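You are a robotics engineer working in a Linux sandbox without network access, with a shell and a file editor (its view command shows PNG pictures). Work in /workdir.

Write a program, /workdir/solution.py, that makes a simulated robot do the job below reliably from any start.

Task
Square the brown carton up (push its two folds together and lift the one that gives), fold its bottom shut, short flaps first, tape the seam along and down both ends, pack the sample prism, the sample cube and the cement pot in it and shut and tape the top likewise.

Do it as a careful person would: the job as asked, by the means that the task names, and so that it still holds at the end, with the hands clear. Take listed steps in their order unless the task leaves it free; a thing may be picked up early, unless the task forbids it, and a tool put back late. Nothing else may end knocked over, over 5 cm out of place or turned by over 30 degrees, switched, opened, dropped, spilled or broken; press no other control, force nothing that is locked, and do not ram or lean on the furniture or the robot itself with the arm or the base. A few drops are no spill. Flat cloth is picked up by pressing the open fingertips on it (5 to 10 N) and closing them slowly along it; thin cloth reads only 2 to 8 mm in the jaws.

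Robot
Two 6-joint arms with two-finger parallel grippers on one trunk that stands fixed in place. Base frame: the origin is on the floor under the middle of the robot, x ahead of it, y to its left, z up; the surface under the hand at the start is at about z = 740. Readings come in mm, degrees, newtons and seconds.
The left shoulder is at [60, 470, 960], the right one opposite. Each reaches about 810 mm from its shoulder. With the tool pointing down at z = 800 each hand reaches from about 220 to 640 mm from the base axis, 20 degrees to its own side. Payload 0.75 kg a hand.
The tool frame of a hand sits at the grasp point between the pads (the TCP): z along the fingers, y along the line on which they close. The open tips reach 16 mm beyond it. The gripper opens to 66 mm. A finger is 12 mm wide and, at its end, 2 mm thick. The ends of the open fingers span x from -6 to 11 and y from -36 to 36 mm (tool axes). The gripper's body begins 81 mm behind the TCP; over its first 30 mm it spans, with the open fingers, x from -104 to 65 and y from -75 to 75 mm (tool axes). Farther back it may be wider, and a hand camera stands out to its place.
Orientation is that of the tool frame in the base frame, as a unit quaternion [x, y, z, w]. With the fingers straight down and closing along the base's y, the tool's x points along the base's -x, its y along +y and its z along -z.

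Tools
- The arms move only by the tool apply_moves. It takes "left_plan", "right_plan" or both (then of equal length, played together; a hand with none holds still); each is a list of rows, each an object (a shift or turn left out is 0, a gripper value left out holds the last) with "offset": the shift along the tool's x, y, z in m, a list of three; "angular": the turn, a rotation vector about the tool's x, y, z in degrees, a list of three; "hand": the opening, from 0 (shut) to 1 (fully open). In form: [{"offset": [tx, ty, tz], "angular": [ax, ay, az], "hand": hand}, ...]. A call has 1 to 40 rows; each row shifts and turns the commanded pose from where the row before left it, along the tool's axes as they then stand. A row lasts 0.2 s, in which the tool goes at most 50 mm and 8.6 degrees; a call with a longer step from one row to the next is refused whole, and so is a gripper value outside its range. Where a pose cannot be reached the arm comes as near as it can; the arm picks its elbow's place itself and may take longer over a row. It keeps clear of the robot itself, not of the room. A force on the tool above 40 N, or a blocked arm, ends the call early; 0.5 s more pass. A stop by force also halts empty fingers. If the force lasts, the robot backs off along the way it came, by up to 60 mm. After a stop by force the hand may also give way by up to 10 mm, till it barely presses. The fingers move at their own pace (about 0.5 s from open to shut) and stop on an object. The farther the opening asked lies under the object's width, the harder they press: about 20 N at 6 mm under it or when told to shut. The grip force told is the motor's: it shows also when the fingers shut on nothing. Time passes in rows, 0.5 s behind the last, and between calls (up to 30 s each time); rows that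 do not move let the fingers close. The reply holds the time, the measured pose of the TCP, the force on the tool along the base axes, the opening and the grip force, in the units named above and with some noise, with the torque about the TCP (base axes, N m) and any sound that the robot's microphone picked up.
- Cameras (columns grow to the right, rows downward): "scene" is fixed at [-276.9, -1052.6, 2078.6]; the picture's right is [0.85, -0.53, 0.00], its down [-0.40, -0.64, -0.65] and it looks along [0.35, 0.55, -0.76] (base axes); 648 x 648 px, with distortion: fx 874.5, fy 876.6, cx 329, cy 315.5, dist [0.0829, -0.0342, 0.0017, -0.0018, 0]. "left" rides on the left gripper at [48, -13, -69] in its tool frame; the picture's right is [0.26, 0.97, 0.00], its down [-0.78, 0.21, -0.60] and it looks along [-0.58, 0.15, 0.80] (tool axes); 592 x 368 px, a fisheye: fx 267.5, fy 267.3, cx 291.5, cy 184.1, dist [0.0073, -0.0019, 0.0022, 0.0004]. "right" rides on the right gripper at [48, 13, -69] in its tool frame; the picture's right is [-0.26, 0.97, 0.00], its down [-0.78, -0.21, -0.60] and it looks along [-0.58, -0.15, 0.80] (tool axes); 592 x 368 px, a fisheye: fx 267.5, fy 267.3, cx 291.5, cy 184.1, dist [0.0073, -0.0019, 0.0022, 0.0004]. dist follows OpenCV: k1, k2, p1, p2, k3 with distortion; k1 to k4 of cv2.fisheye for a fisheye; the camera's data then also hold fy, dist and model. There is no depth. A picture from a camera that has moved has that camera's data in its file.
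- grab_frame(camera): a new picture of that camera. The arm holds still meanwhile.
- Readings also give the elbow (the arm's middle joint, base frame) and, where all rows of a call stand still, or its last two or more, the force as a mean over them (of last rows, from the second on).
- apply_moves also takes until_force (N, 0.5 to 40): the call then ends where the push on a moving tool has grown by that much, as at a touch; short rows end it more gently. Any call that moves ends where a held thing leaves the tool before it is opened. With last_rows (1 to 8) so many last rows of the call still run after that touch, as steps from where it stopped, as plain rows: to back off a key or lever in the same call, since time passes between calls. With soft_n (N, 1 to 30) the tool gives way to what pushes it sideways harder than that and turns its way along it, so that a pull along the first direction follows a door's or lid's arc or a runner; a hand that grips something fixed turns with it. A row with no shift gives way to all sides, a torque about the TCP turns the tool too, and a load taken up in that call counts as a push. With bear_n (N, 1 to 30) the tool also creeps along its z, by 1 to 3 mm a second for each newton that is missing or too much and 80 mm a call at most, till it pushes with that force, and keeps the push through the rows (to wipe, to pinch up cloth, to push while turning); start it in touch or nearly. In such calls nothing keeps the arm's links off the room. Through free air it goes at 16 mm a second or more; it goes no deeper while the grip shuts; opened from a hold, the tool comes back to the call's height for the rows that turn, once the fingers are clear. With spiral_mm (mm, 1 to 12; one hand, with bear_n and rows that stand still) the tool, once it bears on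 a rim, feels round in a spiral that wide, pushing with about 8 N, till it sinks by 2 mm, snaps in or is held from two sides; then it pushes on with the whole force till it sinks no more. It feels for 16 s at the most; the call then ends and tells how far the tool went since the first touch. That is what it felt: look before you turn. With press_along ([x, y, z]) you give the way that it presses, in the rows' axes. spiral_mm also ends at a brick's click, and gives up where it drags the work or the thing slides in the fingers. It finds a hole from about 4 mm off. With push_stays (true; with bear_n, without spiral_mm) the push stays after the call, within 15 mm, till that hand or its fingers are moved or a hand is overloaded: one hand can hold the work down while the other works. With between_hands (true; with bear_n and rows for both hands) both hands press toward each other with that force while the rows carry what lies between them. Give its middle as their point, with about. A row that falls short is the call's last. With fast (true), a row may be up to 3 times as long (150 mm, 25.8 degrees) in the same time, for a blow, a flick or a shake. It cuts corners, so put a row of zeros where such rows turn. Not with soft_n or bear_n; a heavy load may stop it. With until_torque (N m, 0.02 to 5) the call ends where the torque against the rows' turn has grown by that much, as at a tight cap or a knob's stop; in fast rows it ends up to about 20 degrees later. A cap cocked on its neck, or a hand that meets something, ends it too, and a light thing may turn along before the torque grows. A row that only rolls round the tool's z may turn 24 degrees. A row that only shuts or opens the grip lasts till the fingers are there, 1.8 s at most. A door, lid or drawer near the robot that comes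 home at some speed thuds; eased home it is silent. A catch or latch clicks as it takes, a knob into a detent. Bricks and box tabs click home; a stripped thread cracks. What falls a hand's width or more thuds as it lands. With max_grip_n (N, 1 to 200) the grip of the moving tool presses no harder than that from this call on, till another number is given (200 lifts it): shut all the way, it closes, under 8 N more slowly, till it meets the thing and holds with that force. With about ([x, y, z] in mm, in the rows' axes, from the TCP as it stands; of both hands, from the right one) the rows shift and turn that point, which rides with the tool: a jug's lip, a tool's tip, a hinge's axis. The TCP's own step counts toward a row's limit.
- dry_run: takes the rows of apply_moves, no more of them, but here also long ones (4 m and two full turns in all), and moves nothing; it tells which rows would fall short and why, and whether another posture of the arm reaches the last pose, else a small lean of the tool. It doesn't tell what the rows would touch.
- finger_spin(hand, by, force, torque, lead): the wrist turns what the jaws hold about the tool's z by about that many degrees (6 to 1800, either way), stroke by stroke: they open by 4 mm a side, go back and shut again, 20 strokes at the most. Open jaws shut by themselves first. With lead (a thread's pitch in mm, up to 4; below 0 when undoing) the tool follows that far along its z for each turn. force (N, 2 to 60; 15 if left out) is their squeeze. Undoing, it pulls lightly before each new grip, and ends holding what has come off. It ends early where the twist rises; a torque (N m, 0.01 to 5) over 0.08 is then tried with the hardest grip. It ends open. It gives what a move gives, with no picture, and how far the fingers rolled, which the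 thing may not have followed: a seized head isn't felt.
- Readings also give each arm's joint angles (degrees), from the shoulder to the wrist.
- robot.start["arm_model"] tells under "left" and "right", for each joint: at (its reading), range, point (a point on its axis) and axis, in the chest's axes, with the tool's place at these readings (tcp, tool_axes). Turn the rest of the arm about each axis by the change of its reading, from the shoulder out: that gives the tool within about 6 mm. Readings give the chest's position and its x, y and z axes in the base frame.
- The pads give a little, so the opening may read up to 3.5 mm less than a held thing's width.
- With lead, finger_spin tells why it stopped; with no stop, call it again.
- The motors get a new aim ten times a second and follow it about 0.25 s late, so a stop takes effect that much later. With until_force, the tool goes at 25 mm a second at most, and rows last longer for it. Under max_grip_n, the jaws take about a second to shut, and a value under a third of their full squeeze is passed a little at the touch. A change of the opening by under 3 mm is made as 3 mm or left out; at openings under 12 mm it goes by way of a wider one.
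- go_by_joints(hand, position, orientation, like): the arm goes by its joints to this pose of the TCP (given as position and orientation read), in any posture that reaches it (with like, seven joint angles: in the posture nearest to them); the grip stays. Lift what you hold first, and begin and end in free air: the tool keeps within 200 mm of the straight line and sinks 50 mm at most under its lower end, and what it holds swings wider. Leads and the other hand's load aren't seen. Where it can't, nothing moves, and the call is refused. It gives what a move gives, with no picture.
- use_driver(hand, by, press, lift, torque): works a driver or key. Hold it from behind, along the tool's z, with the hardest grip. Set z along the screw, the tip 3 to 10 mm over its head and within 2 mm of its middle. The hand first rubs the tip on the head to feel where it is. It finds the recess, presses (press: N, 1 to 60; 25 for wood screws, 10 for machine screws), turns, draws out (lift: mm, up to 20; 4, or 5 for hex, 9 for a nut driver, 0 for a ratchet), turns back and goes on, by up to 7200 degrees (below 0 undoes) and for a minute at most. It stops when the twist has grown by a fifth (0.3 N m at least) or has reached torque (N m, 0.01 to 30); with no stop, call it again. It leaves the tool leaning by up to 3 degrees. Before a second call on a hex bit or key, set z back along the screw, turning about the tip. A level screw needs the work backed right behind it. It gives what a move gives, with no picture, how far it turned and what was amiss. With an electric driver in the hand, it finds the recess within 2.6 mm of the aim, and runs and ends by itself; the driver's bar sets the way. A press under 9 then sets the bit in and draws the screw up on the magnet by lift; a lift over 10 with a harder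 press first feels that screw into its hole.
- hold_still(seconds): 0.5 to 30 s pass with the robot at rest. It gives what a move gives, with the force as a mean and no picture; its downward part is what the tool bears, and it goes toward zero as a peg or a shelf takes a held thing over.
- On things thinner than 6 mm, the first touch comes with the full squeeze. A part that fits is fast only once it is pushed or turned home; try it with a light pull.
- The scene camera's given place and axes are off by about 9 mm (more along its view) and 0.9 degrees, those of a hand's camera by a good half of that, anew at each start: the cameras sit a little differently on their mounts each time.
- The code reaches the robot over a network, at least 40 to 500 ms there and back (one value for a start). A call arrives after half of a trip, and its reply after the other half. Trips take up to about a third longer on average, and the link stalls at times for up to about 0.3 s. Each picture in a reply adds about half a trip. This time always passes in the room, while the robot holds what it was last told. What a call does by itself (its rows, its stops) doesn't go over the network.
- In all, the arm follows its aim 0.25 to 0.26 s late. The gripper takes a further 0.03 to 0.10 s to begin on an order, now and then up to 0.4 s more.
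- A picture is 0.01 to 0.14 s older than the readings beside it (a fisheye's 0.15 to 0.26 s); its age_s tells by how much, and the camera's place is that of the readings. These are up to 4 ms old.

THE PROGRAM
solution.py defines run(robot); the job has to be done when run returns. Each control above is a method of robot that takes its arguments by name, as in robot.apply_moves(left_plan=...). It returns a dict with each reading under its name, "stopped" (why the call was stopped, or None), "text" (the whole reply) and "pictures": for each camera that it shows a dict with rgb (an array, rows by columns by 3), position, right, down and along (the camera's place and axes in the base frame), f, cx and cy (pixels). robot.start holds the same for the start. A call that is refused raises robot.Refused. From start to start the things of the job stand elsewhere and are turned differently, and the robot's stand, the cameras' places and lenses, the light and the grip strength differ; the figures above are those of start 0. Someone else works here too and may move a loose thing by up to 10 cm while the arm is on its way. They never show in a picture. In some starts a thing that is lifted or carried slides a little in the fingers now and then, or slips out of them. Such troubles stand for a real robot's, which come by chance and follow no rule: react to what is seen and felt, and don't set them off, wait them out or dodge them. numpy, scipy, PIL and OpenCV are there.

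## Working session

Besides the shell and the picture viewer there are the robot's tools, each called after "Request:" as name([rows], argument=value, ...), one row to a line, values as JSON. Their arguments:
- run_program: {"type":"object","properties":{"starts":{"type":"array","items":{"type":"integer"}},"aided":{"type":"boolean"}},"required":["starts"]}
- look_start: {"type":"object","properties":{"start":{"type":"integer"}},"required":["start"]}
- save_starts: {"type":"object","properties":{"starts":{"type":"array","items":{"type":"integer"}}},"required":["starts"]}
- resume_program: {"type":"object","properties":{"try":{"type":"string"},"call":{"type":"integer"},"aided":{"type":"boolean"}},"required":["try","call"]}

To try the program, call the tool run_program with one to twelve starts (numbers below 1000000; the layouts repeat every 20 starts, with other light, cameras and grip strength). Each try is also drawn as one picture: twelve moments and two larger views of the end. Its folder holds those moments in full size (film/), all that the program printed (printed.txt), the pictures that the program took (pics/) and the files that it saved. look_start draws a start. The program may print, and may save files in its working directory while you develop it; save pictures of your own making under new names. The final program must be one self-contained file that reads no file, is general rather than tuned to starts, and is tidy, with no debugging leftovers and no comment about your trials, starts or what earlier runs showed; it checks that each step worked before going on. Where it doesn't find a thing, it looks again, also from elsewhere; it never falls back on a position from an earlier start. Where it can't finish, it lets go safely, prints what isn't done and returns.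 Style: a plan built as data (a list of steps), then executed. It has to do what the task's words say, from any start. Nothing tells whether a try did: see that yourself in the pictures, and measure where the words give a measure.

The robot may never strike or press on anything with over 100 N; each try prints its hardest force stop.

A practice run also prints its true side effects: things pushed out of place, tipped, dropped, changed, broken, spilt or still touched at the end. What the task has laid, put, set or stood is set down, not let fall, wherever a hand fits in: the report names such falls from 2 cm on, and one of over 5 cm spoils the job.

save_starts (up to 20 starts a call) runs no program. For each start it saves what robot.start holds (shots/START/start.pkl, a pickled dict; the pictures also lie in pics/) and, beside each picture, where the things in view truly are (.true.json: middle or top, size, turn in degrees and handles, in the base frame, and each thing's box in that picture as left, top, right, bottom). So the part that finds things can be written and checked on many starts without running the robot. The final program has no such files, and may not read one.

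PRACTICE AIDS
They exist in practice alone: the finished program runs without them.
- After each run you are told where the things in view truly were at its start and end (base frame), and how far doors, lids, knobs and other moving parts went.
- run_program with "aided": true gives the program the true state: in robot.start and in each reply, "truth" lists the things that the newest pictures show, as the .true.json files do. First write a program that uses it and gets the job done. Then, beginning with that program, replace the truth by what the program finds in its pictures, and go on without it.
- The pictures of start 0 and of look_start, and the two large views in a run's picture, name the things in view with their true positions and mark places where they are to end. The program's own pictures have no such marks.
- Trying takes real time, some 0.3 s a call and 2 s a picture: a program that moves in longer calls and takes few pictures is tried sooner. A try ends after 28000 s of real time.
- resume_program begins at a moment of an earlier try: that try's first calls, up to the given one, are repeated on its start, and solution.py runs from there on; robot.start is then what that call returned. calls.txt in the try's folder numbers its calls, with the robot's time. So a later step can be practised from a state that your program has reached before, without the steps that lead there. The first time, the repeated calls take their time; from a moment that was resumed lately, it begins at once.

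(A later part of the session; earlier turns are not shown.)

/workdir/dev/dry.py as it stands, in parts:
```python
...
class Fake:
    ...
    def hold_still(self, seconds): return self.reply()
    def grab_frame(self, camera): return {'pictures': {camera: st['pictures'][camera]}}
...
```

```bash
cd /workdir; cat src/b_arm.py
```

```text
# ---------------------------------------------------------------------------------------- arms

SIDES = ("left", "right")
SIGN = {"left": -1, "right": 1}
UPPER_ARM, UPPER_BEND, FOREARM, HAND = 305.9, 11.25, 300.0, 199.7
REACH = 594.0                                           # of the wrist, from the shoulder
LIMITS = np.array([[-175, 175], [-104, 70], [2, 178], [-175, 175], [-105, 126], [-175, 175]], float)
HOME = vec(0, -20, 90, 0, 100, 0)
STIFFNESS = np.radians([60, 240, 200, 60, 125, 22])     # N m a degree
SAG = vec(0, 0.18, 0.11, 0.68, 0.26, 2.0)               # degrees a N m of the arm's own weight
FRICTION = vec(0.12, 0.12, 0.15, 0.13, 0.14, 0.18)      # degrees
LOADED_FRICTION = vec(0, 0.097, 0.056, 0, 0.25, 0)      # degrees a N m
# Spread of an arm's errors: six joint zeros, its stand's pose, its camera's pose.
ERROR_SPREAD = vec(2, 2, 2, 5, 2, 2, 4, 4, 4, 0.5, 0.5, 0.5, 4, 4, 4, 0.5, 0.5, 0.5)
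FINGERTIP = vec(2.5, 0, 16)
# Balls (x, y, z, radius) that cover a finger, from its pad outward, and the rest of the hand.
FINGER_BALLS = np.array([(3, 2, 12, 7), (4, 5, 1, 9), (7, 9, -12, 12), (10, 14, -29, 16), (12, 22, -52, 21),
                         (-7, 8, -27, 13), (-12, 13, -50, 19)], float)
HAND_BALLS = np.array([(0, 52, -102, 25), (0, -52, -102, 25), (0, 0, -108, 32), (-80, 0, -102, 28),
                       (-45, 0, -125, 26), (48, 0, -88, 24), (0, 0, -152, 38), (0, 0, -200, 38)], float)
PLATFORM_FRONT, PLATFORM_TOP = 172.0, 848.0             # of the slab that the arms stand on
PLATFORM = (pose((PLATFORM_FRONT - 290, 0, PLATFORM_TOP - 130)), vec(300, 640, 140))
TABLE_TOP = (pose((500, 0, TABLE - 200)), vec(1000, 1500, 200))


def shoulder(side):
    return vec(60, -470 * SIGN[side], 960)


def chain(side, q):
    """Tool pose, elbow, wrist and joint axes for joint angles (one set or rows of them)."""
    s = SIGN[side]
    waist = spin(2, s * q[..., 0])
    fore = waist @ spin(1, q[..., 1] + q[..., 2])
    rolled = fore @ spin(2, s * q[..., 3])
    tool = rolled @ spin(1, q[..., 4]) @ spin(2, s * q[..., 5])
    elbow = shoulder(side) + UPPER_ARM * (waist @ spin(1, q[..., 1] + UPPER_BEND))[..., 2]
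    wrist = elbow + FOREARM * fore[..., 2]
    axes = [s * waist[..., 2], waist[..., 1], waist[..., 1], s * fore[..., 2], rolled[..., 1], s * tool[..., 2]]
    return pose(wrist + HAND * tool[..., 2], tool), elbow, wrist, np.stack(axes, -2)


def forward(side, q):
    return chain(side, q)[0]


def inverse(side, T, wrist_up):
    """Joint angles for tool poses, with the wrist bent down or up; NaN where out of reach."""
    s, k = SIGN[side], -1 if wrist_up else 1
    w = T[..., :3, 3] - HAND * T[..., :3, 2] - shoulder(side)
    d = np.where((norm(w) > 60) & (norm(w) < UPPER_ARM + FOREARM - 1), norm(w), np.nan)
    waist, line = atand(w[..., 1], w[..., 0]), atand(norm(w[..., :2]), w[..., 2])
    upper = line - np.degrees(np.arccos((UPPER_ARM ** 2 + d * d - FOREARM ** 2) / (2 * UPPER_ARM * d)))
    fore = line + np.degrees(np.arccos((FOREARM ** 2 + d * d - UPPER_ARM ** 2) / (2 * FOREARM * d)))
    M = np.swapaxes(spin(2, waist) @ spin(1, fore), -1, -2) @ T[..., :3, :3]
    return np.stack([s * waist, upper - UPPER_BEND, fore - upper + UPPER_BEND,
                     s * atand(k * M[..., 1, 2], k * M[..., 0, 2]),
                     k * np.degrees(np.arccos(np.clip(M[..., 2, 2], -1, 1))),
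                     s * atand(k * M[..., 2, 1], -k * M[..., 2, 0])], -1)


def joint_margin(q):
    return np.nan_to_num(np.minimum(q - LIMITS[:, 0], LIMITS[:, 1] - q), nan=-1).min(-1)


def easy(q):
    """Whether postures are clear of the joints' ends and of the straight wrist."""
    return (joint_margin(q) > 3) & (np.abs(q[..., 4]) > 15)


def pointing(place, toward, down, roll=0, at=FINGERTIP):
    """The tool pose that points along a heading, dips by `down` and has its point `at` on `place`."""
    z = unit(toward) * cosd(down) - Z * sind(down)
    y = unit(np.cross(Z, toward))
    R = np.column_stack([np.cross(y, z), y, z]) @ spin(2, roll)
    return pose(place - R @ at, R)


class Arm:
    """One arm: its measured errors, how it sags and yields, and what it was last told."""

    def __init__(self, side, reply):
        self.side = side
        self.set_errors(np.zeros(18))
        self.read(reply)
        self.contact = FINGERTIP                        # where pushes act, in the tool frame
        self.load = (0.0, NONE)                         # a held thing's weight and centre
        self.cargo = np.zeros((0, 4))                   # balls that cover a held thing
        self.let_be()

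    def set_errors(self, errors):
        self.errors = errors
        self.stand = pose(shoulder(self.side)) @ small(errors[6:12]) @ pose(-shoulder(self.side))
        s = SIGN[self.side]
        along = unit((-0.577, -0.1535 * s, 0.802))
        down = unit(np.cross(along, (-0.257 * s, 0.966, 0)))
        self.mount = small(errors[12:]) @ pose((48, 12.7 * s, -70), np.column_stack([np.cross(down, along), down, along]))

    def read(self, reply):
        self.q = np.delete(np.array(reply[self.side + "_joint angles"], float), 2)
        self.width = reply[self.side + "_width"]

    def let_be(self):
        """Takes the joints as they stand for the aim."""
        self.aim, self.push, self.way = self.q.copy(), NONE, np.zeros(6)
        self.sent = self.unrubbed = self.aim + self.lead(self.aim, NONE, self.way)

    def tool(self, q=None):
        """The true tool pose at joint readings (the present ones if none are given)."""
        return self.stand @ forward(self.side, (self.q if q is None else q) + self.errors[:6])

    @property
    def goal(self):
        return self.tool(self.aim)

    @property
    def tip(self):
        return apply(self.tool(), self.contact)

    def joints(self, T, wrist_up=False):
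        return inverse(self.side, inv(self.stand) @ T, wrist_up) - self.errors[:6]

    def nearest_joints(self, T, near):
        both = near + wrap(np.array([self.joints(T, up) for up in (False, True)]) - near)
        q = both[np.argmin(np.abs(both - near).sum(1))]
        if joint_margin(q) < 0.5 or np.abs(q - near).max() > 35:
            raise Trouble(f"the {self.side} arm cannot reach {np.round(T[:3, 3])}")
        return q

    def stretch(self, T):
        return norm(T[:3, 3] - HAND * T[:3, 2] - apply(self.stand, shoulder(self.side)))

    def within_reach(self, pose_at, lean=0):
        """pose_at(angle) for the least angle, from `lean` on, that brings the wrist within reach."""
        for angle in np.arange(lean, lean + 60, 0.5):
            if self.stretch(pose_at(angle)) < REACH:
                return pose_at(angle)
        raise Trouble(f"the {self.side} arm cannot reach that far")

    def lead(self, q, push, way):
        """How far the command must lie beyond joint angles q to hold them and to push as asked."""
        T, elbow, wrist, axes = chain(self.side, q)
        pivots = np.array([shoulder(self.side)] * 2 + [elbow] + [wrist] * 3)

        def lever(point):
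            return np.cross(axes, point - pivots) / 1000

        weight = -7.55 * lever(apply(T, (-10, 0, -112)))[:, 2] - 7.36 * lever((elbow + wrist) / 2)[:, 2] * (np.arange(6) < 3)
        torque = lever(apply(T, self.contact)) @ push + lever(apply(T, self.load[1]))[:, 2] * self.load[0]
        return torque / STIFFNESS - weight * SAG + 0.85 * way * (FRICTION + LOADED_FRICTION * np.abs(weight - torque))

    def set_aim(self, q, push=NONE):
        unrubbed = q + self.lead(q, push, 0)
        self.way = np.clip(self.way + np.clip((unrubbed - self.unrubbed) / 0.3, -0.7, 0.7), -1, 1)
        self.aim, self.push, self.unrubbed, self.sent = q, push, unrubbed, q + self.lead(q, push, self.way)

    def row(self, q, push, opening):
        """Advances the aim and gives the row of apply_moves that does so."""
        before = forward(self.side, self.sent)
        self.set_aim(q, push)
        step = inv(before) @ forward(self.side, self.sent)
        row = {"offset": (step[:3, 3] / 1000).tolist(), "angular": rotvec(step).tolist()}
        return row if opening is None else dict(row, hand=float(opening))

    def compliance(self, direction):
        """Millimetres that the contact point yields for each newton along a direction."""
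        give = self.lead(self.aim, direction, 0) - self.lead(self.aim, NONE, 0)
        return (apply(self.tool(self.aim + give), self.contact) - apply(self.goal, self.contact)) @ direction

    def finger_balls(self):
        half = FINGER_BALLS + (0, self.width / 2, 0, 0)
        return np.vstack([half, half * (1, -1, 1, 1)])

    def balls(self, q, cargo=True):
        """Centres and radii of balls that cover fingers, hand, held thing and forearm at joints q."""
        local = np.vstack([self.finger_balls()] + [self.cargo] * cargo + [HAND_BALLS])
        T, elbow, wrist, _ = chain(self.side, q + self.errors[:6])
        forearm = np.stack([wrist + t * (elbow - wrist) for t in (0.2, 0.4, 0.6, 0.8, 1)], -2)
        centres = np.concatenate([apply(T, local[:, :3]), forearm], -2)
        return apply(self.stand, centres), np.r_[local[:, 3], [36] * 5]

    def bulk(self, cargo):
        """Balls (x, y, z, radius) that cover the whole arm as it stands, the fingers first."""
        _, elbow, wrist, _ = chain(self.side, self.q + self.errors[:6])
        centres = np.vstack([np.linspace(shoulder(self.side), elbow, 7), np.linspace(elbow, wrist, 7)[1:3]])
        upper = np.column_stack([apply(self.stand, centres), (65, 60, 55, 55, 55, 65, 65, 55, 45)])
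        return np.vstack([np.column_stack(self.balls(self.q, cargo)), upper])


class Rig:
    """Moves both arms, takes pictures and keeps free travel clear of the known things."""

    def __init__(self, robot):
        self.robot = robot
        self.arms = {side: Arm(side, robot.start) for side in SIDES}
        self.scene_shift = np.eye(4)
        self.gains = {}
        self.heard = []

    def obstacles(self):
        """Boxes to keep clear of, by name: each a pose and half sizes."""
        return {"platform": PLATFORM, "table": TABLE_TOP}

    def call(self, control, **arguments):
        try:
            reply = getattr(self.robot, control)(**arguments)
        except self.robot.Refused as refusal:
            log('refused', control, refusal)  #dev
            raise Trouble(f"{control} was refused: {refusal}") from refusal
        record(self, control, reply)  #dev
        if "left_width" in reply:
            for arm in self.arms.values():
                arm.read(reply)
        self.heard += str(reply.get("heard") or "").replace(",", " ").split()
        return reply

    def play(self, paths, openings=None, **options):
        """Runs rows of (joint angles, push) for one arm or both."""
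        count = max(map(len, paths.values()))
        for first in range(0, count, 40):
            plans = {side + "_plan": [self.arms[side].row(*path[min(i, len(path) - 1)], (openings or {}).get(side))
                                      for i in range(first, min(count, first + 40))] for side, path in paths.items()}
            try:
                reply = self.call("apply_moves", **plans, **options)
                fault = reply["stopped"] or next((f"{key}: {reply[key]}" for key in reply if "out of reach" in key), None)
            except Trouble as refusal:
                fault = str(refusal)
            if fault:
                for side in paths:
                    self.relax(side)
                raise Trouble(fault.split(";")[0])

    def relax(self, side):
        """Commands the arm to stay where it is, so that its command is known again."""
        self.arms[side].let_be()
        try:
            self.swing(side, self.arms[side].aim)
        except Trouble:
            self.arms[side].let_be()

    def swing(self, side, q):
        arm = self.arms[side]
        before = dict(vars(arm))
        arm.set_aim(q)
        T = forward(side, arm.sent)
        try:
            reply = self.call("go_by_joints", hand=side, position=T[:3, 3].tolist(), like=np.insert(arm.sent, 2, 0).tolist(),
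                              orientation=Rotation.from_matrix(T[:3, :3]).as_quat().tolist())
        except Trouble:
            vars(arm).update(before)
            raise
        if reply["stopped"] or np.abs(arm.q - q).max() > 12:
            arm.let_be()
            raise Trouble(reply["stopped"] or f"the {side} arm took another posture")

    def move(self, speed=25, turn=5, rest=1, opening=None, **targets):
        """Straight moves through waypoints, each a pose or (pose, push); speeds are for one row."""
        legs = {side: [w if isinstance(w, tuple) else (w, NONE) for w in (way if isinstance(way, list) else [way])]
                for side, way in targets.items()}
        paths = {side: [(self.arms[side].aim, self.arms[side].push)] for side in legs}
        for k in range(max(map(len, legs.values()))):
            starts = {side: (self.arms[side].tool(path[-1][0]), path[-1][1]) for side, path in paths.items()}
            ends = {side: way[min(k, len(way) - 1)] for side, way in legs.items()}
            rows = 1
            for side in legs:
                distance, angle = gap(starts[side][0], ends[side][0])
                strain = norm(ends[side][1] - starts[side][1])
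                rows = max(rows, int(np.ceil(max((distance + strain) / speed, (distance + 7 * strain) / 36, angle / turn))))
            for side, path in paths.items():
                (A, f), (B, g) = starts[side], ends[side]
                for t in np.arange(1, rows + 1) / rows:
                    path.append((self.arms[side].nearest_joints(blend(A, B, t), path[-1][0]), f + t * (g - f)))
        self.play({side: path[1:] + path[-1:] * rest for side, path in paths.items()}, dict.fromkeys(legs, opening))

    def shift(self, side, *steps, speed=20):
        """Moves a hand by one shift after another."""
        T = self.arms[side].goal
        self.move(speed=speed, **{side: [shifted(T, by) for by in np.cumsum(steps, 0)]})

    def settle(self, side, T, push=NONE, axes=(1, 1, 1)):
        """Brings a hand in free air onto a pose by its readings; gives the trim that this took."""
        trim = NONE
        for _ in range(4):
            self.move(speed=8, rest=2, **{side: (shifted(T, trim), push)})
            miss = (T[:3, 3] - self.arms[side].tool()[:3, 3]) * axes
            if norm(miss) < 0.8 or norm(miss) > 12:
                break
            trim = trim + 0.8 * miss
        return trim

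    def grip(self, side, opening, force=200):
        arm = self.arms[side]
        self.play({side: [(arm.aim, arm.push)] * (6 if force < 200 else 3)}, {side: opening}, max_grip_n=force)
        return arm.width

    def rooms(self, side, q, ignore=()):
        """The distances of the arm at joints q (rows of them) from the other arm and from each obstacle."""
        centres, radii = self.arms[side].balls(q)
        other = self.arms[SIDES[side == "left"]]
        there, sizes = other.balls(other.q)
        rooms = [(norm(centres[..., None, :] - there) - sizes).min(-1) - 10]
        rooms += [box_distance(*box, centres) for name, box in self.obstacles().items() if name not in ignore]
        return np.nan_to_num(np.stack(rooms, -1) - radii[:, None], nan=-1e3).min(-2)

    def clearance(self, side, q, ignore=()):
        return self.rooms(side, q, ignore).min(-1)

    def route(self, side, q):
        """Joint waypoints to q that keep clear of everything, the plainest first."""
        start = self.arms[side].aim
        need = np.minimum(18, self.rooms(side, np.array([start, q])).min(0) - 3)

        def raised(p, by):
            return np.maximum(p - (0, by, 0, 0, 0, 0), LIMITS[:, 0] + 5)

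        lifts = (15, 30, 45)
        options = [[]] + [[raised(p, by)] for by in lifts for p in (start, q)]
        options += [[raised(start, by), raised(q, by)] for by in lifts]
        options += [[raised(start, a), HOME, raised(q, b)] for a in (0, 30) for b in (0, 30)]
        rated = []
        for vias in options:
            stops = [start] + vias + [q]
            rooms = self.rooms(side, np.vstack([np.linspace(a, b, 30) for a, b in zip(stops, stops[1:])])).min(0)
            if (rooms >= need).all():
                yield stops[1:]
            rated.append(((rooms - np.minimum(0, need - 12)).min(), stops[1:]))
        room, stops = max(rated, key=lambda r: r[0])
        if room > 0:
            yield stops

    def travel(self, side, goal, wrist_up=False):
        """Takes an arm through free air to joint angles or to a tool pose."""
        arm = self.arms[side]
        q = arm.joints(goal, wrist_up) if goal.ndim == 2 else goal
        if joint_margin(q) < 0.5:
            raise Trouble(f"the {side} arm cannot reach {np.round(goal[:3, 3]) if goal.ndim == 2 else 'that posture'}")
        fault = Trouble(f"no free way for the {side} arm")
        for attempt in range(3):
            stops = next(itertools.islice(self.route(side, q), attempt, None), None)
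            if stops is None:
                break
            try:
                for stop in stops:
                    (self.carry if len(arm.cargo) else self.stride)(side, stop)
                return
            except Trouble as trouble:
                fault = trouble
                if len(arm.cargo):
                    break
        raise fault

    def stride(self, side, q):
        start = self.arms[side].aim
        parts = int(np.ceil((np.abs(q - start) / vec(50, 40, 40, 100, 70, 180)).max() + 1e-6))
        for stop in np.linspace(start, q, parts + 1)[1:]:
            self.swing(side, stop)

    def carry(self, side, q):
        """Like stride, but in slow rows, for a hand that holds something."""
        start = self.arms[side].aim
        poses = forward(side, np.linspace(start, q, 21))
        distance, angle = gap(poses[:-1], poses[1:])
        rows = int(np.ceil(max(distance.max() * 20 / 25, angle.max() * 20 / 5, np.abs(q - start).max() / 8, 1)))
        self.play({side: [(p, NONE) for p in np.linspace(start, q, rows + 1)[1:]] + [(q, NONE)]})

    def go_home(self, *sides):
        for side in sides or SIDES:
            self.travel(side, HOME)

    def look(self, camera, cargo=True):
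        """A new picture, with the camera's true pose and the parts of the robot that may hide things."""
        if camera in SIDES:
            self.call("hold_still", seconds=0.5)
        view = View(self.call("grab_frame", camera=camera)["pictures"][camera])
        hiding = [arm.bulk(cargo) for arm in self.arms.values()]
        if camera in SIDES:
            arm = self.arms[camera]
            view.q, view.T = arm.q, arm.tool() @ arm.mount
            hiding[SIDES.index(camera)] = hiding[SIDES.index(camera)][:2 * len(FINGER_BALLS) + len(arm.cargo) * cargo]
        else:
            view.given, view.T = view.T, view.T @ self.scene_shift
        view.camera, view.hiding = camera, np.vstack(hiding)
        if camera not in self.gains:
            self.gains[camera] = view.table_gains()
        view.gains = self.gains[camera]
        keep_view(self, view)  #dev
        return view

    def viewpoints(self, side, target, places, room=30):
        """Joint angles, and for each its place's number, that put the hand's camera at places, facing a target."""
        arm = self.arms[side]
        along = unit(target - places)
        right = unit(np.cross(along, Z + 0.01 * X))
        R = np.stack([right, np.cross(along, right), along], -1)[:, None] @ spin(2, np.arange(0, 360, 20)) @ spin(0, -14)
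        tools = pose(places[:, None], R).reshape(-1, 4, 4) @ inv(arm.mount)
        q = np.vstack([arm.joints(tools, up) for up in (False, True)])
        index = np.tile(np.repeat(np.arange(len(places)), R.shape[1]), 2)
        fine = easy(q) & (joint_margin(q) > 8) & (q[:, 2] > 35)
        q, index = q[fine], index[fine]
        fine = self.clearance(side, q) > room
        return q[fine], index[fine]

    def face(self, side, target, wish):
        """Turns a hand's camera to a target, from the free place nearest to the one wished."""
        places = wish + grid(span(120, 60), span(120, 60), (-30, 0, 40, 90))
        q, index = self.viewpoints(side, target, places)
        cost = norm(places[index] - wish) + np.abs(q - self.arms[side].aim) @ vec(0.3, 0.3, 0.3, 0.5, 0.5, 0.2)
        for k in np.argsort(cost)[:3]:
            try:
                return self.travel(side, q[k])
            except Trouble:
                if len(self.arms[side].cargo):
                    raise
        raise Trouble(f"the {side} hand finds no place to look from")

    def look_at(self, side, target, wish):
        self.face(side, target, wish)
        return self.look(side)
```

```bash
cd /workdir; cat dev/lib.py | head -60; ls runs/076_start3/pics | tail -8; tail -30 runs/076_start3/log.txt | cut -c1-220
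```

```text
"""exec this: the program's names, plus loaders for the views of a try"""
import glob, os, json, pickle
exec(''.join(open(f).read() for f in sorted(glob.glob('/workdir/src/[a-z]_*.py'))) + open('/workdir/dev/patch.py').read())
def log(*a): print(*[round(float(x), 2) if isinstance(x, (float, np.floating)) else x for x in a]) if VERBOSE[0] else None
VERBOSE = [True]
def folder(t, s=None): return glob.glob(f'/workdir/runs/{int(t):03d}_start{"*" if s is None else s}')[0]
class NoRobot:
    class Refused(Exception): pass
    start = pickle.load(open('/workdir/shots/0/start.pkl', 'rb'))
def load(d, step='end'):
    D = pickle.load(open(d + '/dev.pkl', 'rb')); job = Job(NoRobot)
    restore(job, pickle.loads([s for s in D['states'] if s[0].startswith(step)][-1][2]))
    files = sorted(glob.glob(d + '/pics/*.png'), key=lambda f: int(os.path.basename(f).split('_')[0]))
    files = files[len(files) - len(D['views']):]; views = []
    for e, f in zip(D['views'], files):
        assert e['camera'] in os.path.basename(f), (e['camera'], f)
        v = View.__new__(View); vars(v).update(e); v.tints = {}; v.rgb = cv2.imread(f)[:, :, ::-1].copy(); views.append(v)
    return job, views
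def draw(v, solid=None, matches=None, balls=False):
    im = v.rgb[:, :, ::-1].copy()
    if solid is not None:
        for p in outline_in(v, solid, 5).uv: cv2.circle(im, tuple(np.round(p * 4).astype(int)), 3, (0, 255, 0), -1, cv2.LINE_AA, 2)
    if matches is not None:
        for p in matches.uv: cv2.circle(im, tuple(np.round(p).astype(int)), 1, (0, 0, 255), -1)
    if balls:
        g = grid(range(6, im.shape[1], 8), range(6, im.shape[0], 8)); s = v.sees(v.T[:3, 3] + v.rays(g) * 1500)
        for p in g[~s]: cv2.circle(im, tuple(p.astype(int)), 1, (255, 0, 255), -1)
    cv2.putText(im, f'{v.n} {v.camera[0]}', (4, 16), 0, .5, (0, 255, 255), 1)
    return im
def montage(ims, cols=3, scale=1.0, name='s'):
    ims = [cv2.resize(i, None, fx=scale * min(1, 368 / i.shape[0] if i.shape[0] == 648 else 1), fy=scale * min(1, 368 / i.shape[0] if i.shape[0] == 648 else 1), interpolation=cv2.INTER_AREA) for i in ims]
    h, w = max(i.shape[0] for i in ims), max(i.shape[1] for i in ims); out = np.zeros((h * -(-len(ims) // cols), w * min(cols, len(ims)), 3), np.uint8)
    for k, i in enumerate(ims): out[k // cols * h:k // cols * h + i.shape[0], k % cols * w:k % cols * w + i.shape[1]] = i if i.ndim == 3 else i[..., None]
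    cv2.imwrite(f'/workdir/tmp/{name}.png', out)
589_right.json
589_right.png
592_right.json
592_right.png
596_right.json
596_right.png
599_right.json
599_right.png
[539]   roll (134, 4, -42, -3, 0) at [136.   5.   4.] pitch -42 true [131.  11.   9.] [] cent [248.0, -132.0, 881.0] yaw -85.0 tilt 90 90 89
[540]   ! {'heard': 'snap'}
[542]   hold pivot 23.1 inplane -6.2 twist -2.7 grip [-84.89 -13.81  25.89] roller [ 85.58 -62.56 215.99] (80, 0.79) w 23.0 | true pivot 21.6 inplane -6.2 twist 0.0 grip [-84.53 -17.8   29.02] roller [ 81.19 -58.49 217.7
[542]   roll (134, 4, -50, -3, 0) at [138.   4.   4.] pitch -50 true [135.   9.   7.] ['snap'] cent [248.0, -132.0, 881.0] yaw -85.0 tilt 90 90 89
[545]   hold pivot 23.1 inplane -6.1 twist -2.7 grip [-84.89 -13.81  25.89] roller [ 85.61 -62.02 216.14] (75, 0.73) w 23.0 | true pivot 21.5 inplane -6.1 twist 0.0 grip [-84.92 -17.99  29.4 ] roller [ 81.45 -57.67 218.3
[545]   roll (134, 4, -57, -3, 0) at [141.   7.   5.] pitch -58 true [137.  11.   8.] ['snap'] cent [249.0, -132.0, 881.0] yaw -85.0 tilt 90 90 89
[548]   hold pivot 23.1 inplane -6.1 twist -2.7 grip [-84.89 -13.81  25.89] roller [ 85.61 -62.12 216.12] (78, 0.76) w 22.8 | true pivot 21.4 inplane -5.5 twist 0.0 grip [-84.16 -17.18  28.13] roller [ 79.73 -56.23 218.6
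[548]   roll (170, 0, -50, 0, 0) at [170.  -1.  -1.] pitch -50 true [166.   5.   4.] ['snap'] cent [249.0, -132.0, 881.0] yaw -85.0 tilt 90 90 89
[549]   ! {'stopped': 'stopped in row 5 (right hand): the held thing left the tool; the commanded pose is now the measured one', 'heard': 'thud'}
[550] Traceback (most recent call last):
  File "solution.py", line 2130, in run
    try: _run(robot)
         ~~~~^^^^^^^
  File "solution.py", line 2076, in run
    step.action(job, *step.arguments)
    ~~~~~~~~~~~^^^^^^^^^^^^^^^^^^^^^^
  File "solution.py", line 1981, in tape_seam
    roll(job, CUT, 6)
    ~~~~^^^^^^^^^^^^^
  File "solution.py", line 1952, in roll
    job.move(speed=speed, turn=2, rest=2, right=roller_at(job, *waypoint))
    ~~~~~~~~^^^^^^^^^^^^^^^^^^^^^^^^^^^^^^^^^^^^^^^^^^^^^^^^^^^^^^^^^^^^^^
  File "solution.py", line 428, in move
    self.play({side: path[1:] + path[-1:] * rest for side, path in paths.items()}, dict.fromkeys(legs, opening))
    ~~~~~~~~~^^^^^^^^^^^^^^^^^^^^^^^^^^^^^^^^^^^^^^^^^^^^^^^^^^^^^^^^^^^^^^^^^^^^^^^^^^^^^^^^^^^^^^^^^^^^^^^^^^^
  File "solution.py", line 386, in play
    raise Trouble(fault.split(";")[0])
<run_path>.Trouble: stopped in row 5 (right hand): the held thing left the tool

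[550] end clock 749 cpu 18
```

View /workdir/runs/076_start3/film/11_750s.png

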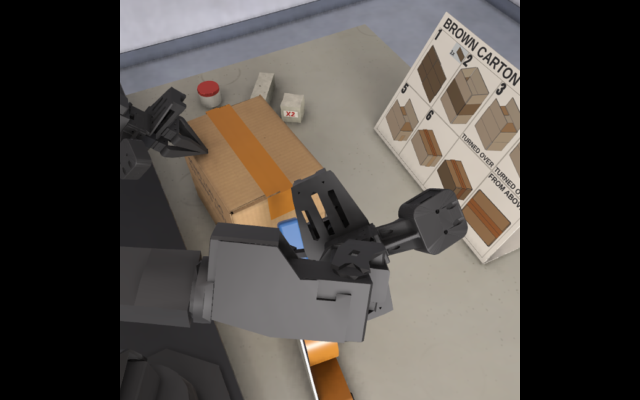

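```bash
cd /workdir; cat dev/patch.py; cat dev/build; cat src/z_plan.py
```

```text
# ---- development only
import pickle, traceback, time as _time
np.set_printoptions(precision=2, suppress=True, linewidth=220)
DEV = dict(n=0, truth={}, states=[], views=[], calls=[], out=None, clock=0)
def log(*a):
    if DEV['out'] is None: DEV['out'] = open('log.txt', 'w')
    print(f"[{DEV['n']}]", *[round(float(x), 2) if isinstance(x, (float, np.floating)) else x for x in a], file=DEV['out']); DEV['out'].flush()
def take_truth(reply):
    for t in reply.get('truth') or []: DEV['truth'][t['name'].replace('brown carton ', '')] = dict(t, time=DEV['n'])
def record(rig, control, r):
    DEV['n'] += 1; take_truth(r); DEV['clock'] = r.get('clock', DEV['clock'])
    extra = {k: str(v)[:130] for k, v in r.items() if k not in ('text', 'truth', 'pictures', 'clock', 'taken', 'arm_model', 'stops so far') and not k.startswith(('left_', 'right_', 'chest', 'stopped in')) and 'allow a turn' not in k and v is not None}
    if extra: log('  !', extra)
    DEV['last'] = {k: v for k, v in r.items() if k not in ('pictures', 'truth')} if 'left_width' in r else DEV.get('last')
def keep_view(rig, view):
    view.n = DEV['n']
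    DEV['views'].append({k: v for k, v in vars(view).items() if k not in ('rgb', 'tints')} | dict(truth=dict(DEV['truth']), step=DEV.get('step'), tools={s: a.tool() for s, a in rig.arms.items()}))
def true(name):
    t = DEV['truth'].get(name)
    return t and dict(t, age=DEV['n'] - t['time'])
def brief(name):
    t = true(name)
    return t and ' '.join(f'{k[:4]} {t[k]}' for k in ('centre', 'yaw', 'tilt', 'now') if k in t) + (f" OLD{t['age']}" if t['age'] else '')
def flaps(end):
    return [(lambda t: t and (str(int(t['now'])) + '?' * bool(t['age'])))(true(f'{w} {end} flap')) for w in ('front', 'right', 'back', 'left')]
def truth_place(name, place, found=None):
    log('  seen', name, place[:2, 3], yaw_of(place), found and (found.count, round(found.share, 2)), '| true', brief(name))
def truth_hold(job, good):
    T = job.left.tool() @ job.holds['left'][1]; log('  held', good.name, apply(T, good.half[2] * Z), 'width', job.left.width, '| true', brief(good.name))
def truth_carton(c, found=None, reach=None, hands=''):
    near = c.solid.frames[0 if c.stance != 'upright' else 2, :3, 3]; w = true('right wall')
    log('  carton', c.stance, c.base[:2, 3], yaw_of(c.base), 'shear', c.shear, np.round(c.upper).astype(int), found and (reach, ''.join(h[0] for h in hands), found.count, round(found.share, 2)), 'front wall', np.round(near), '| true', brief('brown carton'), w and w['now'], *flaps('top' if c.stance == 'upright' else 'bottom'))
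def state_of(job):
    keep = {k: v for k, v in vars(job).items() if k not in ('robot', 'arms', 'left', 'right')}
    return dict(job=dict(keep, carton=job.carton and tuple(job.carton)), arms={s: dict(vars(a)) for s, a in job.arms.items()}, n=DEV['n'], truth=DEV['truth'])
def restore(job, st):
    vars(job).update(st['job']); job.carton = job.carton and Carton(*job.carton); DEV['n'] = st['n']; DEV['truth'] = st['truth']
    for s, a in job.arms.items(): vars(a).update(st['arms'][s])
def mark(job, name):
    DEV['states'].append((name, DEV['n'], pickle.dumps(state_of(job))))
def skip_step(job, number, step):
    DEV['job'] = job
    if 'RESUME' in globals() and not DEV.get('resumed'):
        if step.name != RESUME[0]: return True
        DEV['resumed'] = True; restore(job, pickle.loads(RESUME[2]))
    if DEV.get('stopped'): return True
    DEV['step'] = step.name; mark(job, step.name); log('=====', step.name, 'clock', int(DEV['clock']), 'cpu', int(_time.process_time()))
    if step.name == globals().get('UNTIL'): DEV['stopped'] = True; return True
_run = run
def run(robot):
    take_truth(robot.start)
    try: _run(robot)
    except Exception:
        log(traceback.format_exc()); print(traceback.format_exc()[-400:])
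    if 'job' in DEV: mark(DEV['job'], 'end')
    log('end clock', int(DEV['clock']), 'cpu', int(_time.process_time()))
    pickle.dump({k: DEV[k] for k in ('states', 'views')}, open('dev.pkl', 'wb'))
def true_hold(job, T=None, g=None):
    """gun in the right tool, from the truth"""
    g = g or true('blue tape gun'); T = job.right.tool() if T is None else T; c = apply(inv(T), g['centre']); h = apply(inv(T), g['handles'][0])
    d = c - h; gx = unit(d - Y * (d @ Y)); R = np.column_stack([gx, Y, np.cross(gx, Y)]) @ rot(Z, np.degrees(np.arcsin(d @ Y / 94.5) - np.arcsin(17 / 94.5)))
    return pose(c - R @ vec(0, 0, 29), R)
def hold_text(H):
    return f"pivot {atand(H[0, 0], H[2, 0]):.1f} inplane {np.degrees(np.arcsin(H[1, 0])):.1f} twist {np.degrees(np.arcsin(H[1, 2])):.1f} grip {apply(inv(H), PINCH_POINT)} roller {apply(H, ROLLER)}"
def truth_gun(job, found=None):
    log('  hold', hold_text(job.holds['right'][1]), found and (found.count, round(found.share, 2)), 'w', job.right.width, *(['| true', hold_text(true_hold(job)), true('blue tape gun')['age']] if true('blue tape gun') else []))
def truth_roller(job, w):
    G = job.right.tool() @ job.holds['right'][1]; p = apply(inv(job.carton.frame) @ G, ROLLER); H = job.holds['right'][1]
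    t = true('blue tape gun'); q = t and apply(inv(job.carton.frame) @ job.right.tool() @ true_hold(job), ROLLER)
    log('  roll', w, 'at', np.round(p), 'pitch', round(atand(G[2, 0], -G[:3, 0] @ job.carton.along)), 'true', t and np.round(q), job.heard, brief('brown carton'), *flaps('top' if job.carton.stance == 'upright' else 'bottom')[::2])
#!/usr/bin/env python3
"""build [final] [from TRY[:START] STEP] [until STEP] [extra FILE]"""
import sys, glob, os, pickle, re
os.chdir('/workdir'); a = sys.argv[1:]
src = ''.join(open(f).read() for f in sorted(glob.glob('src/[a-z]_*.py')))
if 'final' in a: src = ''.join(l for l in src.splitlines(True) if not l.rstrip().endswith('#dev'))
else:
    src += open('dev/patch.py').read()
    if 'extra' in a: src += open('dev/' + a[a.index('extra') + 1]).read()
    if 'from' in a:
        t, step = a[a.index('from') + 1:][:2]; t = t.split(':')
        d = glob.glob(f'runs/{int(t[0]):03d}_start{t[1] if len(t) > 1 else "*"}')[0]
        s = [s for s in pickle.load(open(d + '/dev.pkl', 'rb'))['states'] if s[0].startswith(step)][-1]
        name = a[a.index('as') + 1] if 'as' in a else s[0]
        src += f'RESUME = {(name, s[1], s[2])!r}\n'; print(d, 'call', s[1], s[0])
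    if 'until' in a: src += f"UNTIL = [s.name for s in PLAN if s.name.startswith({a[a.index('until') + 1]!r})][0]\n"
compile(src, 'solution.py', 'exec'); open('solution.py', 'w').write(src)
# ---------------------------------------------------------------------------------------- plan

Step = namedtuple("Step", "name action arguments", defaults=((),))
PLAN = [
    Step("calibrate", calibrate),
    Step("survey", survey),
    Step("make room", make_room),
    Step("square", square_up),
    Step("stand", stand_bottom_up),
    Step("shut bottom", shut_bottom),
    Step("take gun", take_gun),
    Step("tape bottom", tape_seam),
    Step("gun back", put_gun_back),
    Step("check bottom", check_tape),
    Step("turn upright", turn_upright),
    Step("pack prism", pack, (PRISM,)),
    Step("pack cube", pack, (CUBE,)),
    Step("pack pot", pack, (POT,)),
    Step("shut top", shut_top),
    Step("take gun again", take_gun),
    Step("tape top", tape_seam),
    Step("gun back again", put_gun_back),
    Step("check top", check_tape),
    Step("hands clear", Job.go_home),
]


def run(robot):
    job = Job(robot)
    for number, step in enumerate(PLAN):
        if skip_step(job, number, step): continue  #dev
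        step.action(job, *step.arguments)
```

```bash
cd /workdir; cat > solution.py <<'EOF'
def run(robot):
    def show(r):
        print(r['clock'], r['right_position'], r['right_width'], r['right_gripper_force'], r['right_force'], r.get('heard'), r['stopped'],
              [(t['name'], t.get('middle'), {k: v for k, v in t.items() if k not in ('name', 'middle', 'box', 'size')}) for t in r.get('truth', []) if 'gun' in t['name']])
    show(robot.start)
    for k in range(3):
        show(robot.hold_still(seconds=1))
        r = robot.grab_frame(camera='right'); print([t for t in r.get('truth', []) if 'gun' in t['name']])
    robot.grab_frame(camera='scene')
EOF
```

```text
(no output)
```

Request:
resume_program(try="076_start3", call=549, aided=true)

```text
start 3: the program ran to its end; ended at 757 s after 7 calls; force stops 0; side effects: sp carton front bottom is still touched; sp gun is still touched; picture: runs/077_start3/film.png
truly, at the start (base frame, mm): brown carton middle [285.0, -77.0, 742.0], turned -86.0 degrees; sample prism middle [542.0, 85.0, 760.0], turned -36.0 degrees; brown carton inside top [236.0, -81.0, 828.0], turned -86.0 degrees; sample cube middle [298.0, 110.0, 765.0], turned -45.0 degrees; cement pot middle [366.0, 203.0, 763.0], turned 167.0 degrees; brown carton back wall middle [296.0, -247.0, 752.0], turned to 178.0 degrees (shut 90.0, open 0.0); brown carton back top flap middle [395.0, -241.0, 752.0], turned to 0.0 degrees (shut 90.0, open 0.0); brown carton left wall middle [283.0, -42.0, 749.0], turned to 2.0 degrees (shut 90.0, open 0.0); brown carton left top flap middle [378.0, -36.0, 749.0], turned to 0.0 degrees (shut 90.0, open 0.0); brown carton front top flap middle [384.0, -71.0, 742.0], turned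 to 0.0 degrees (shut 90.0, open 0.0); brown carton right wall middle [299.0, -282.0, 745.0], turned to 2.0 degrees (shut 90.0, open 0.0); brown carton back bottom flap middle [198.0, -253.0, 752.0], turned to 0.0 degrees (shut 90.0, open 0.0); brown carton right top flap middle [393.0, -276.0, 745.0], turned to -0.0 degrees (shut 90.0, open 0.0); brown carton front bottom flap middle [187.0, -84.0, 742.0], turned to 0.0 degrees (shut 90.0, open 0.0); brown carton left bottom flap middle [188.0, -49.0, 749.0], turned to 0.0 degrees (shut 90.0, open 0.0); brown carton right bottom flap middle [204.0, -288.0, 745.0], turned to -0.0 degrees (shut 90.0, open 0.0)
truly, at the end (base frame, mm): brown carton middle [249.0, -132.0, 881.0], turned -85.0 degrees; sample prism middle [476.0, 200.0, 760.0], turned 55.0 degrees; brown carton inside top [336.0, -124.0, 931.0], turned -85.0 degrees; sample cube middle [529.0, 123.0, 765.0], turned -37.0 degrees; cement pot middle [365.0, 272.0, 763.0], turned 144.0 degrees; brown carton front bottom flap middle [292.0, -128.0, 937.0], turned to 90.3 degrees (shut 90.0, open 0.0); brown carton left bottom flap middle [328.0, -49.0, 933.0], turned to 90.0 degrees (shut 90.0, open 0.0); blue tape gun middle [352.0, -477.0, 1039.0], turned 90.0 degrees; brown carton back bottom flap middle [379.0, -126.0, 937.0], turned to 89.6 degrees (shut 90.0, open 0.0); brown carton right bottom flap middle [344.0, -205.0, 933.0], turned to 90.0 degrees (shut 90.0, open 0.0); brown carton left wall middle [326.0, -6.0, 881.0], turned to 88.0 degrees (shut 90.0, open 0.0); brown carton front top flap middle [249.0, -132.0, 783.0], turned to -0.1 degrees (shut 90.0, open 0.0); brown carton back wall middle [423.0, -123.0, 881.0], turned to 92.0 degrees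 (shut 90.0, open 0.0); brown carton right wall middle [346.0, -249.0, 881.0], turned to 88.0 degrees (shut 90.0, open 0.0); brown carton left top flap middle [326.0, -6.0, 787.0], turned to 0.0 degrees (shut 90.0, open 0.0); brown carton right top flap middle [346.0, -248.0, 786.0], turned to 0.0 degrees (shut 90.0, open 0.0)
truly, parts that move: brown carton back wall turns from 90 (shut) to 0 (open) degrees: 178 at the start, 90 to 178 on the way, 92 at the end; brown carton back top flap turns from 90 (shut) to 0 (open) degrees: 0 at the start, -1.5 to 1 on the way, -1 at the end; brown carton left wall turns from 90 (shut) to 0 (open) degrees: 2 at the start, 2 to 90 on the way, 88 at the end; brown carton left top flap turns from 90 (shut) to 0 (open) degrees: 0 at the start, 0 to 0 on the way, 0 at the end; brown carton front top flap turns from 90 (shut) to 0 (open) degrees: 0 at the start, -0.7 to 2.9 on the way, -0.1 at the end; brown carton right wall turns from 90 (shut) to 0 (open) degrees: 2 at the start, 2 to 90 on the way, 88 at the end; brown carton back bottom flap turns from 90 (shut) to 0 (open) degrees: 0 at the start, -4.5 to 90.3 on the way, 89.6 at the end; brown carton right top flap turns from 90 (shut) to 0 (open) degrees: -0 at the start, -0 to -0 on the way, 0 at the end
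752.2 [348.2, -549.6, 1093.8] 22.8 23.6 [-1.6, 2.5, -6.0] None None [('blue tape gun', None, {'centre': [352.0, -476.0, 1038.0], 'yaw': 91.0, 'tilt': 88, 'foot_top_z': [880.0, 1197.0], 'handles': [[353.0, -550.0, 1098.0]]})]
753.7 [348.2, -549.8, 1093.9] 22.8 24.1 [-3.0, 1.4, -5.0] None None [('blue tape gun', None, {'centre': [352.0, -476.0, 1038.0], 'yaw': 90.0, 'tilt': 88, 'foot_top_z': [880.0, 1197.0], 'handles': [[353.0, -550.0, 1099.0]]})]
[{'name': 'blue tape gun', 'centre': [352.0, -476.0, 1038.0], 'size': [307.0, 125.0, 58.0], 'yaw': 90.0, 'tilt': 88, 'foot_top_z': [880.0, 1197.0], 'handles': [[353.0, -550.0, 1099.0]]}]
755.4 [348.3, -549.9, 1094.1] 22.8 24.2 [-1.7, 1.7, -5.1] None None [('blue tape gun', None, {'centre': [352.0, -477.0, 1039.0], 'yaw': 90.0, 'tilt': 88, 'foot_top_z': [880.0, 1197.0], 'handles': [[353.0, -550.0, 1099.0]]})]
[{'name': 'blue tape gun', 'centre': [352.0, -477.0, 1039.0], 'size': [307.0, 125.0, 58.0], 'yaw': 90.0, 'tilt': 88, 'foot_top_z': [880.0, 1197.0], 'handles': [[353.0, -550.0, 1099.0]]}]
757.1 [348.4, -550.1, 1094.2] 22.8 24.1 [-1.3, 1.8, -5.0] None None [('blue tape gun', None, {'centre': [352.0, -477.0, 1039.0], 'yaw': 90.0, 'tilt': 88, 'foot_top_z': [880.0, 1197.0], 'handles': [[353.0, -550.0, 1099.0]]})]
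[{'name': 'blue tape gun', 'centre': [352.0, -477.0, 1039.0], 'size': [307.0, 125.0, 58.0], 'yaw': 90.0, 'tilt': 88, 'foot_top_z': [880.0, 1197.0], 'handles': [[353.0, -550.0, 1099.0]]}]
```

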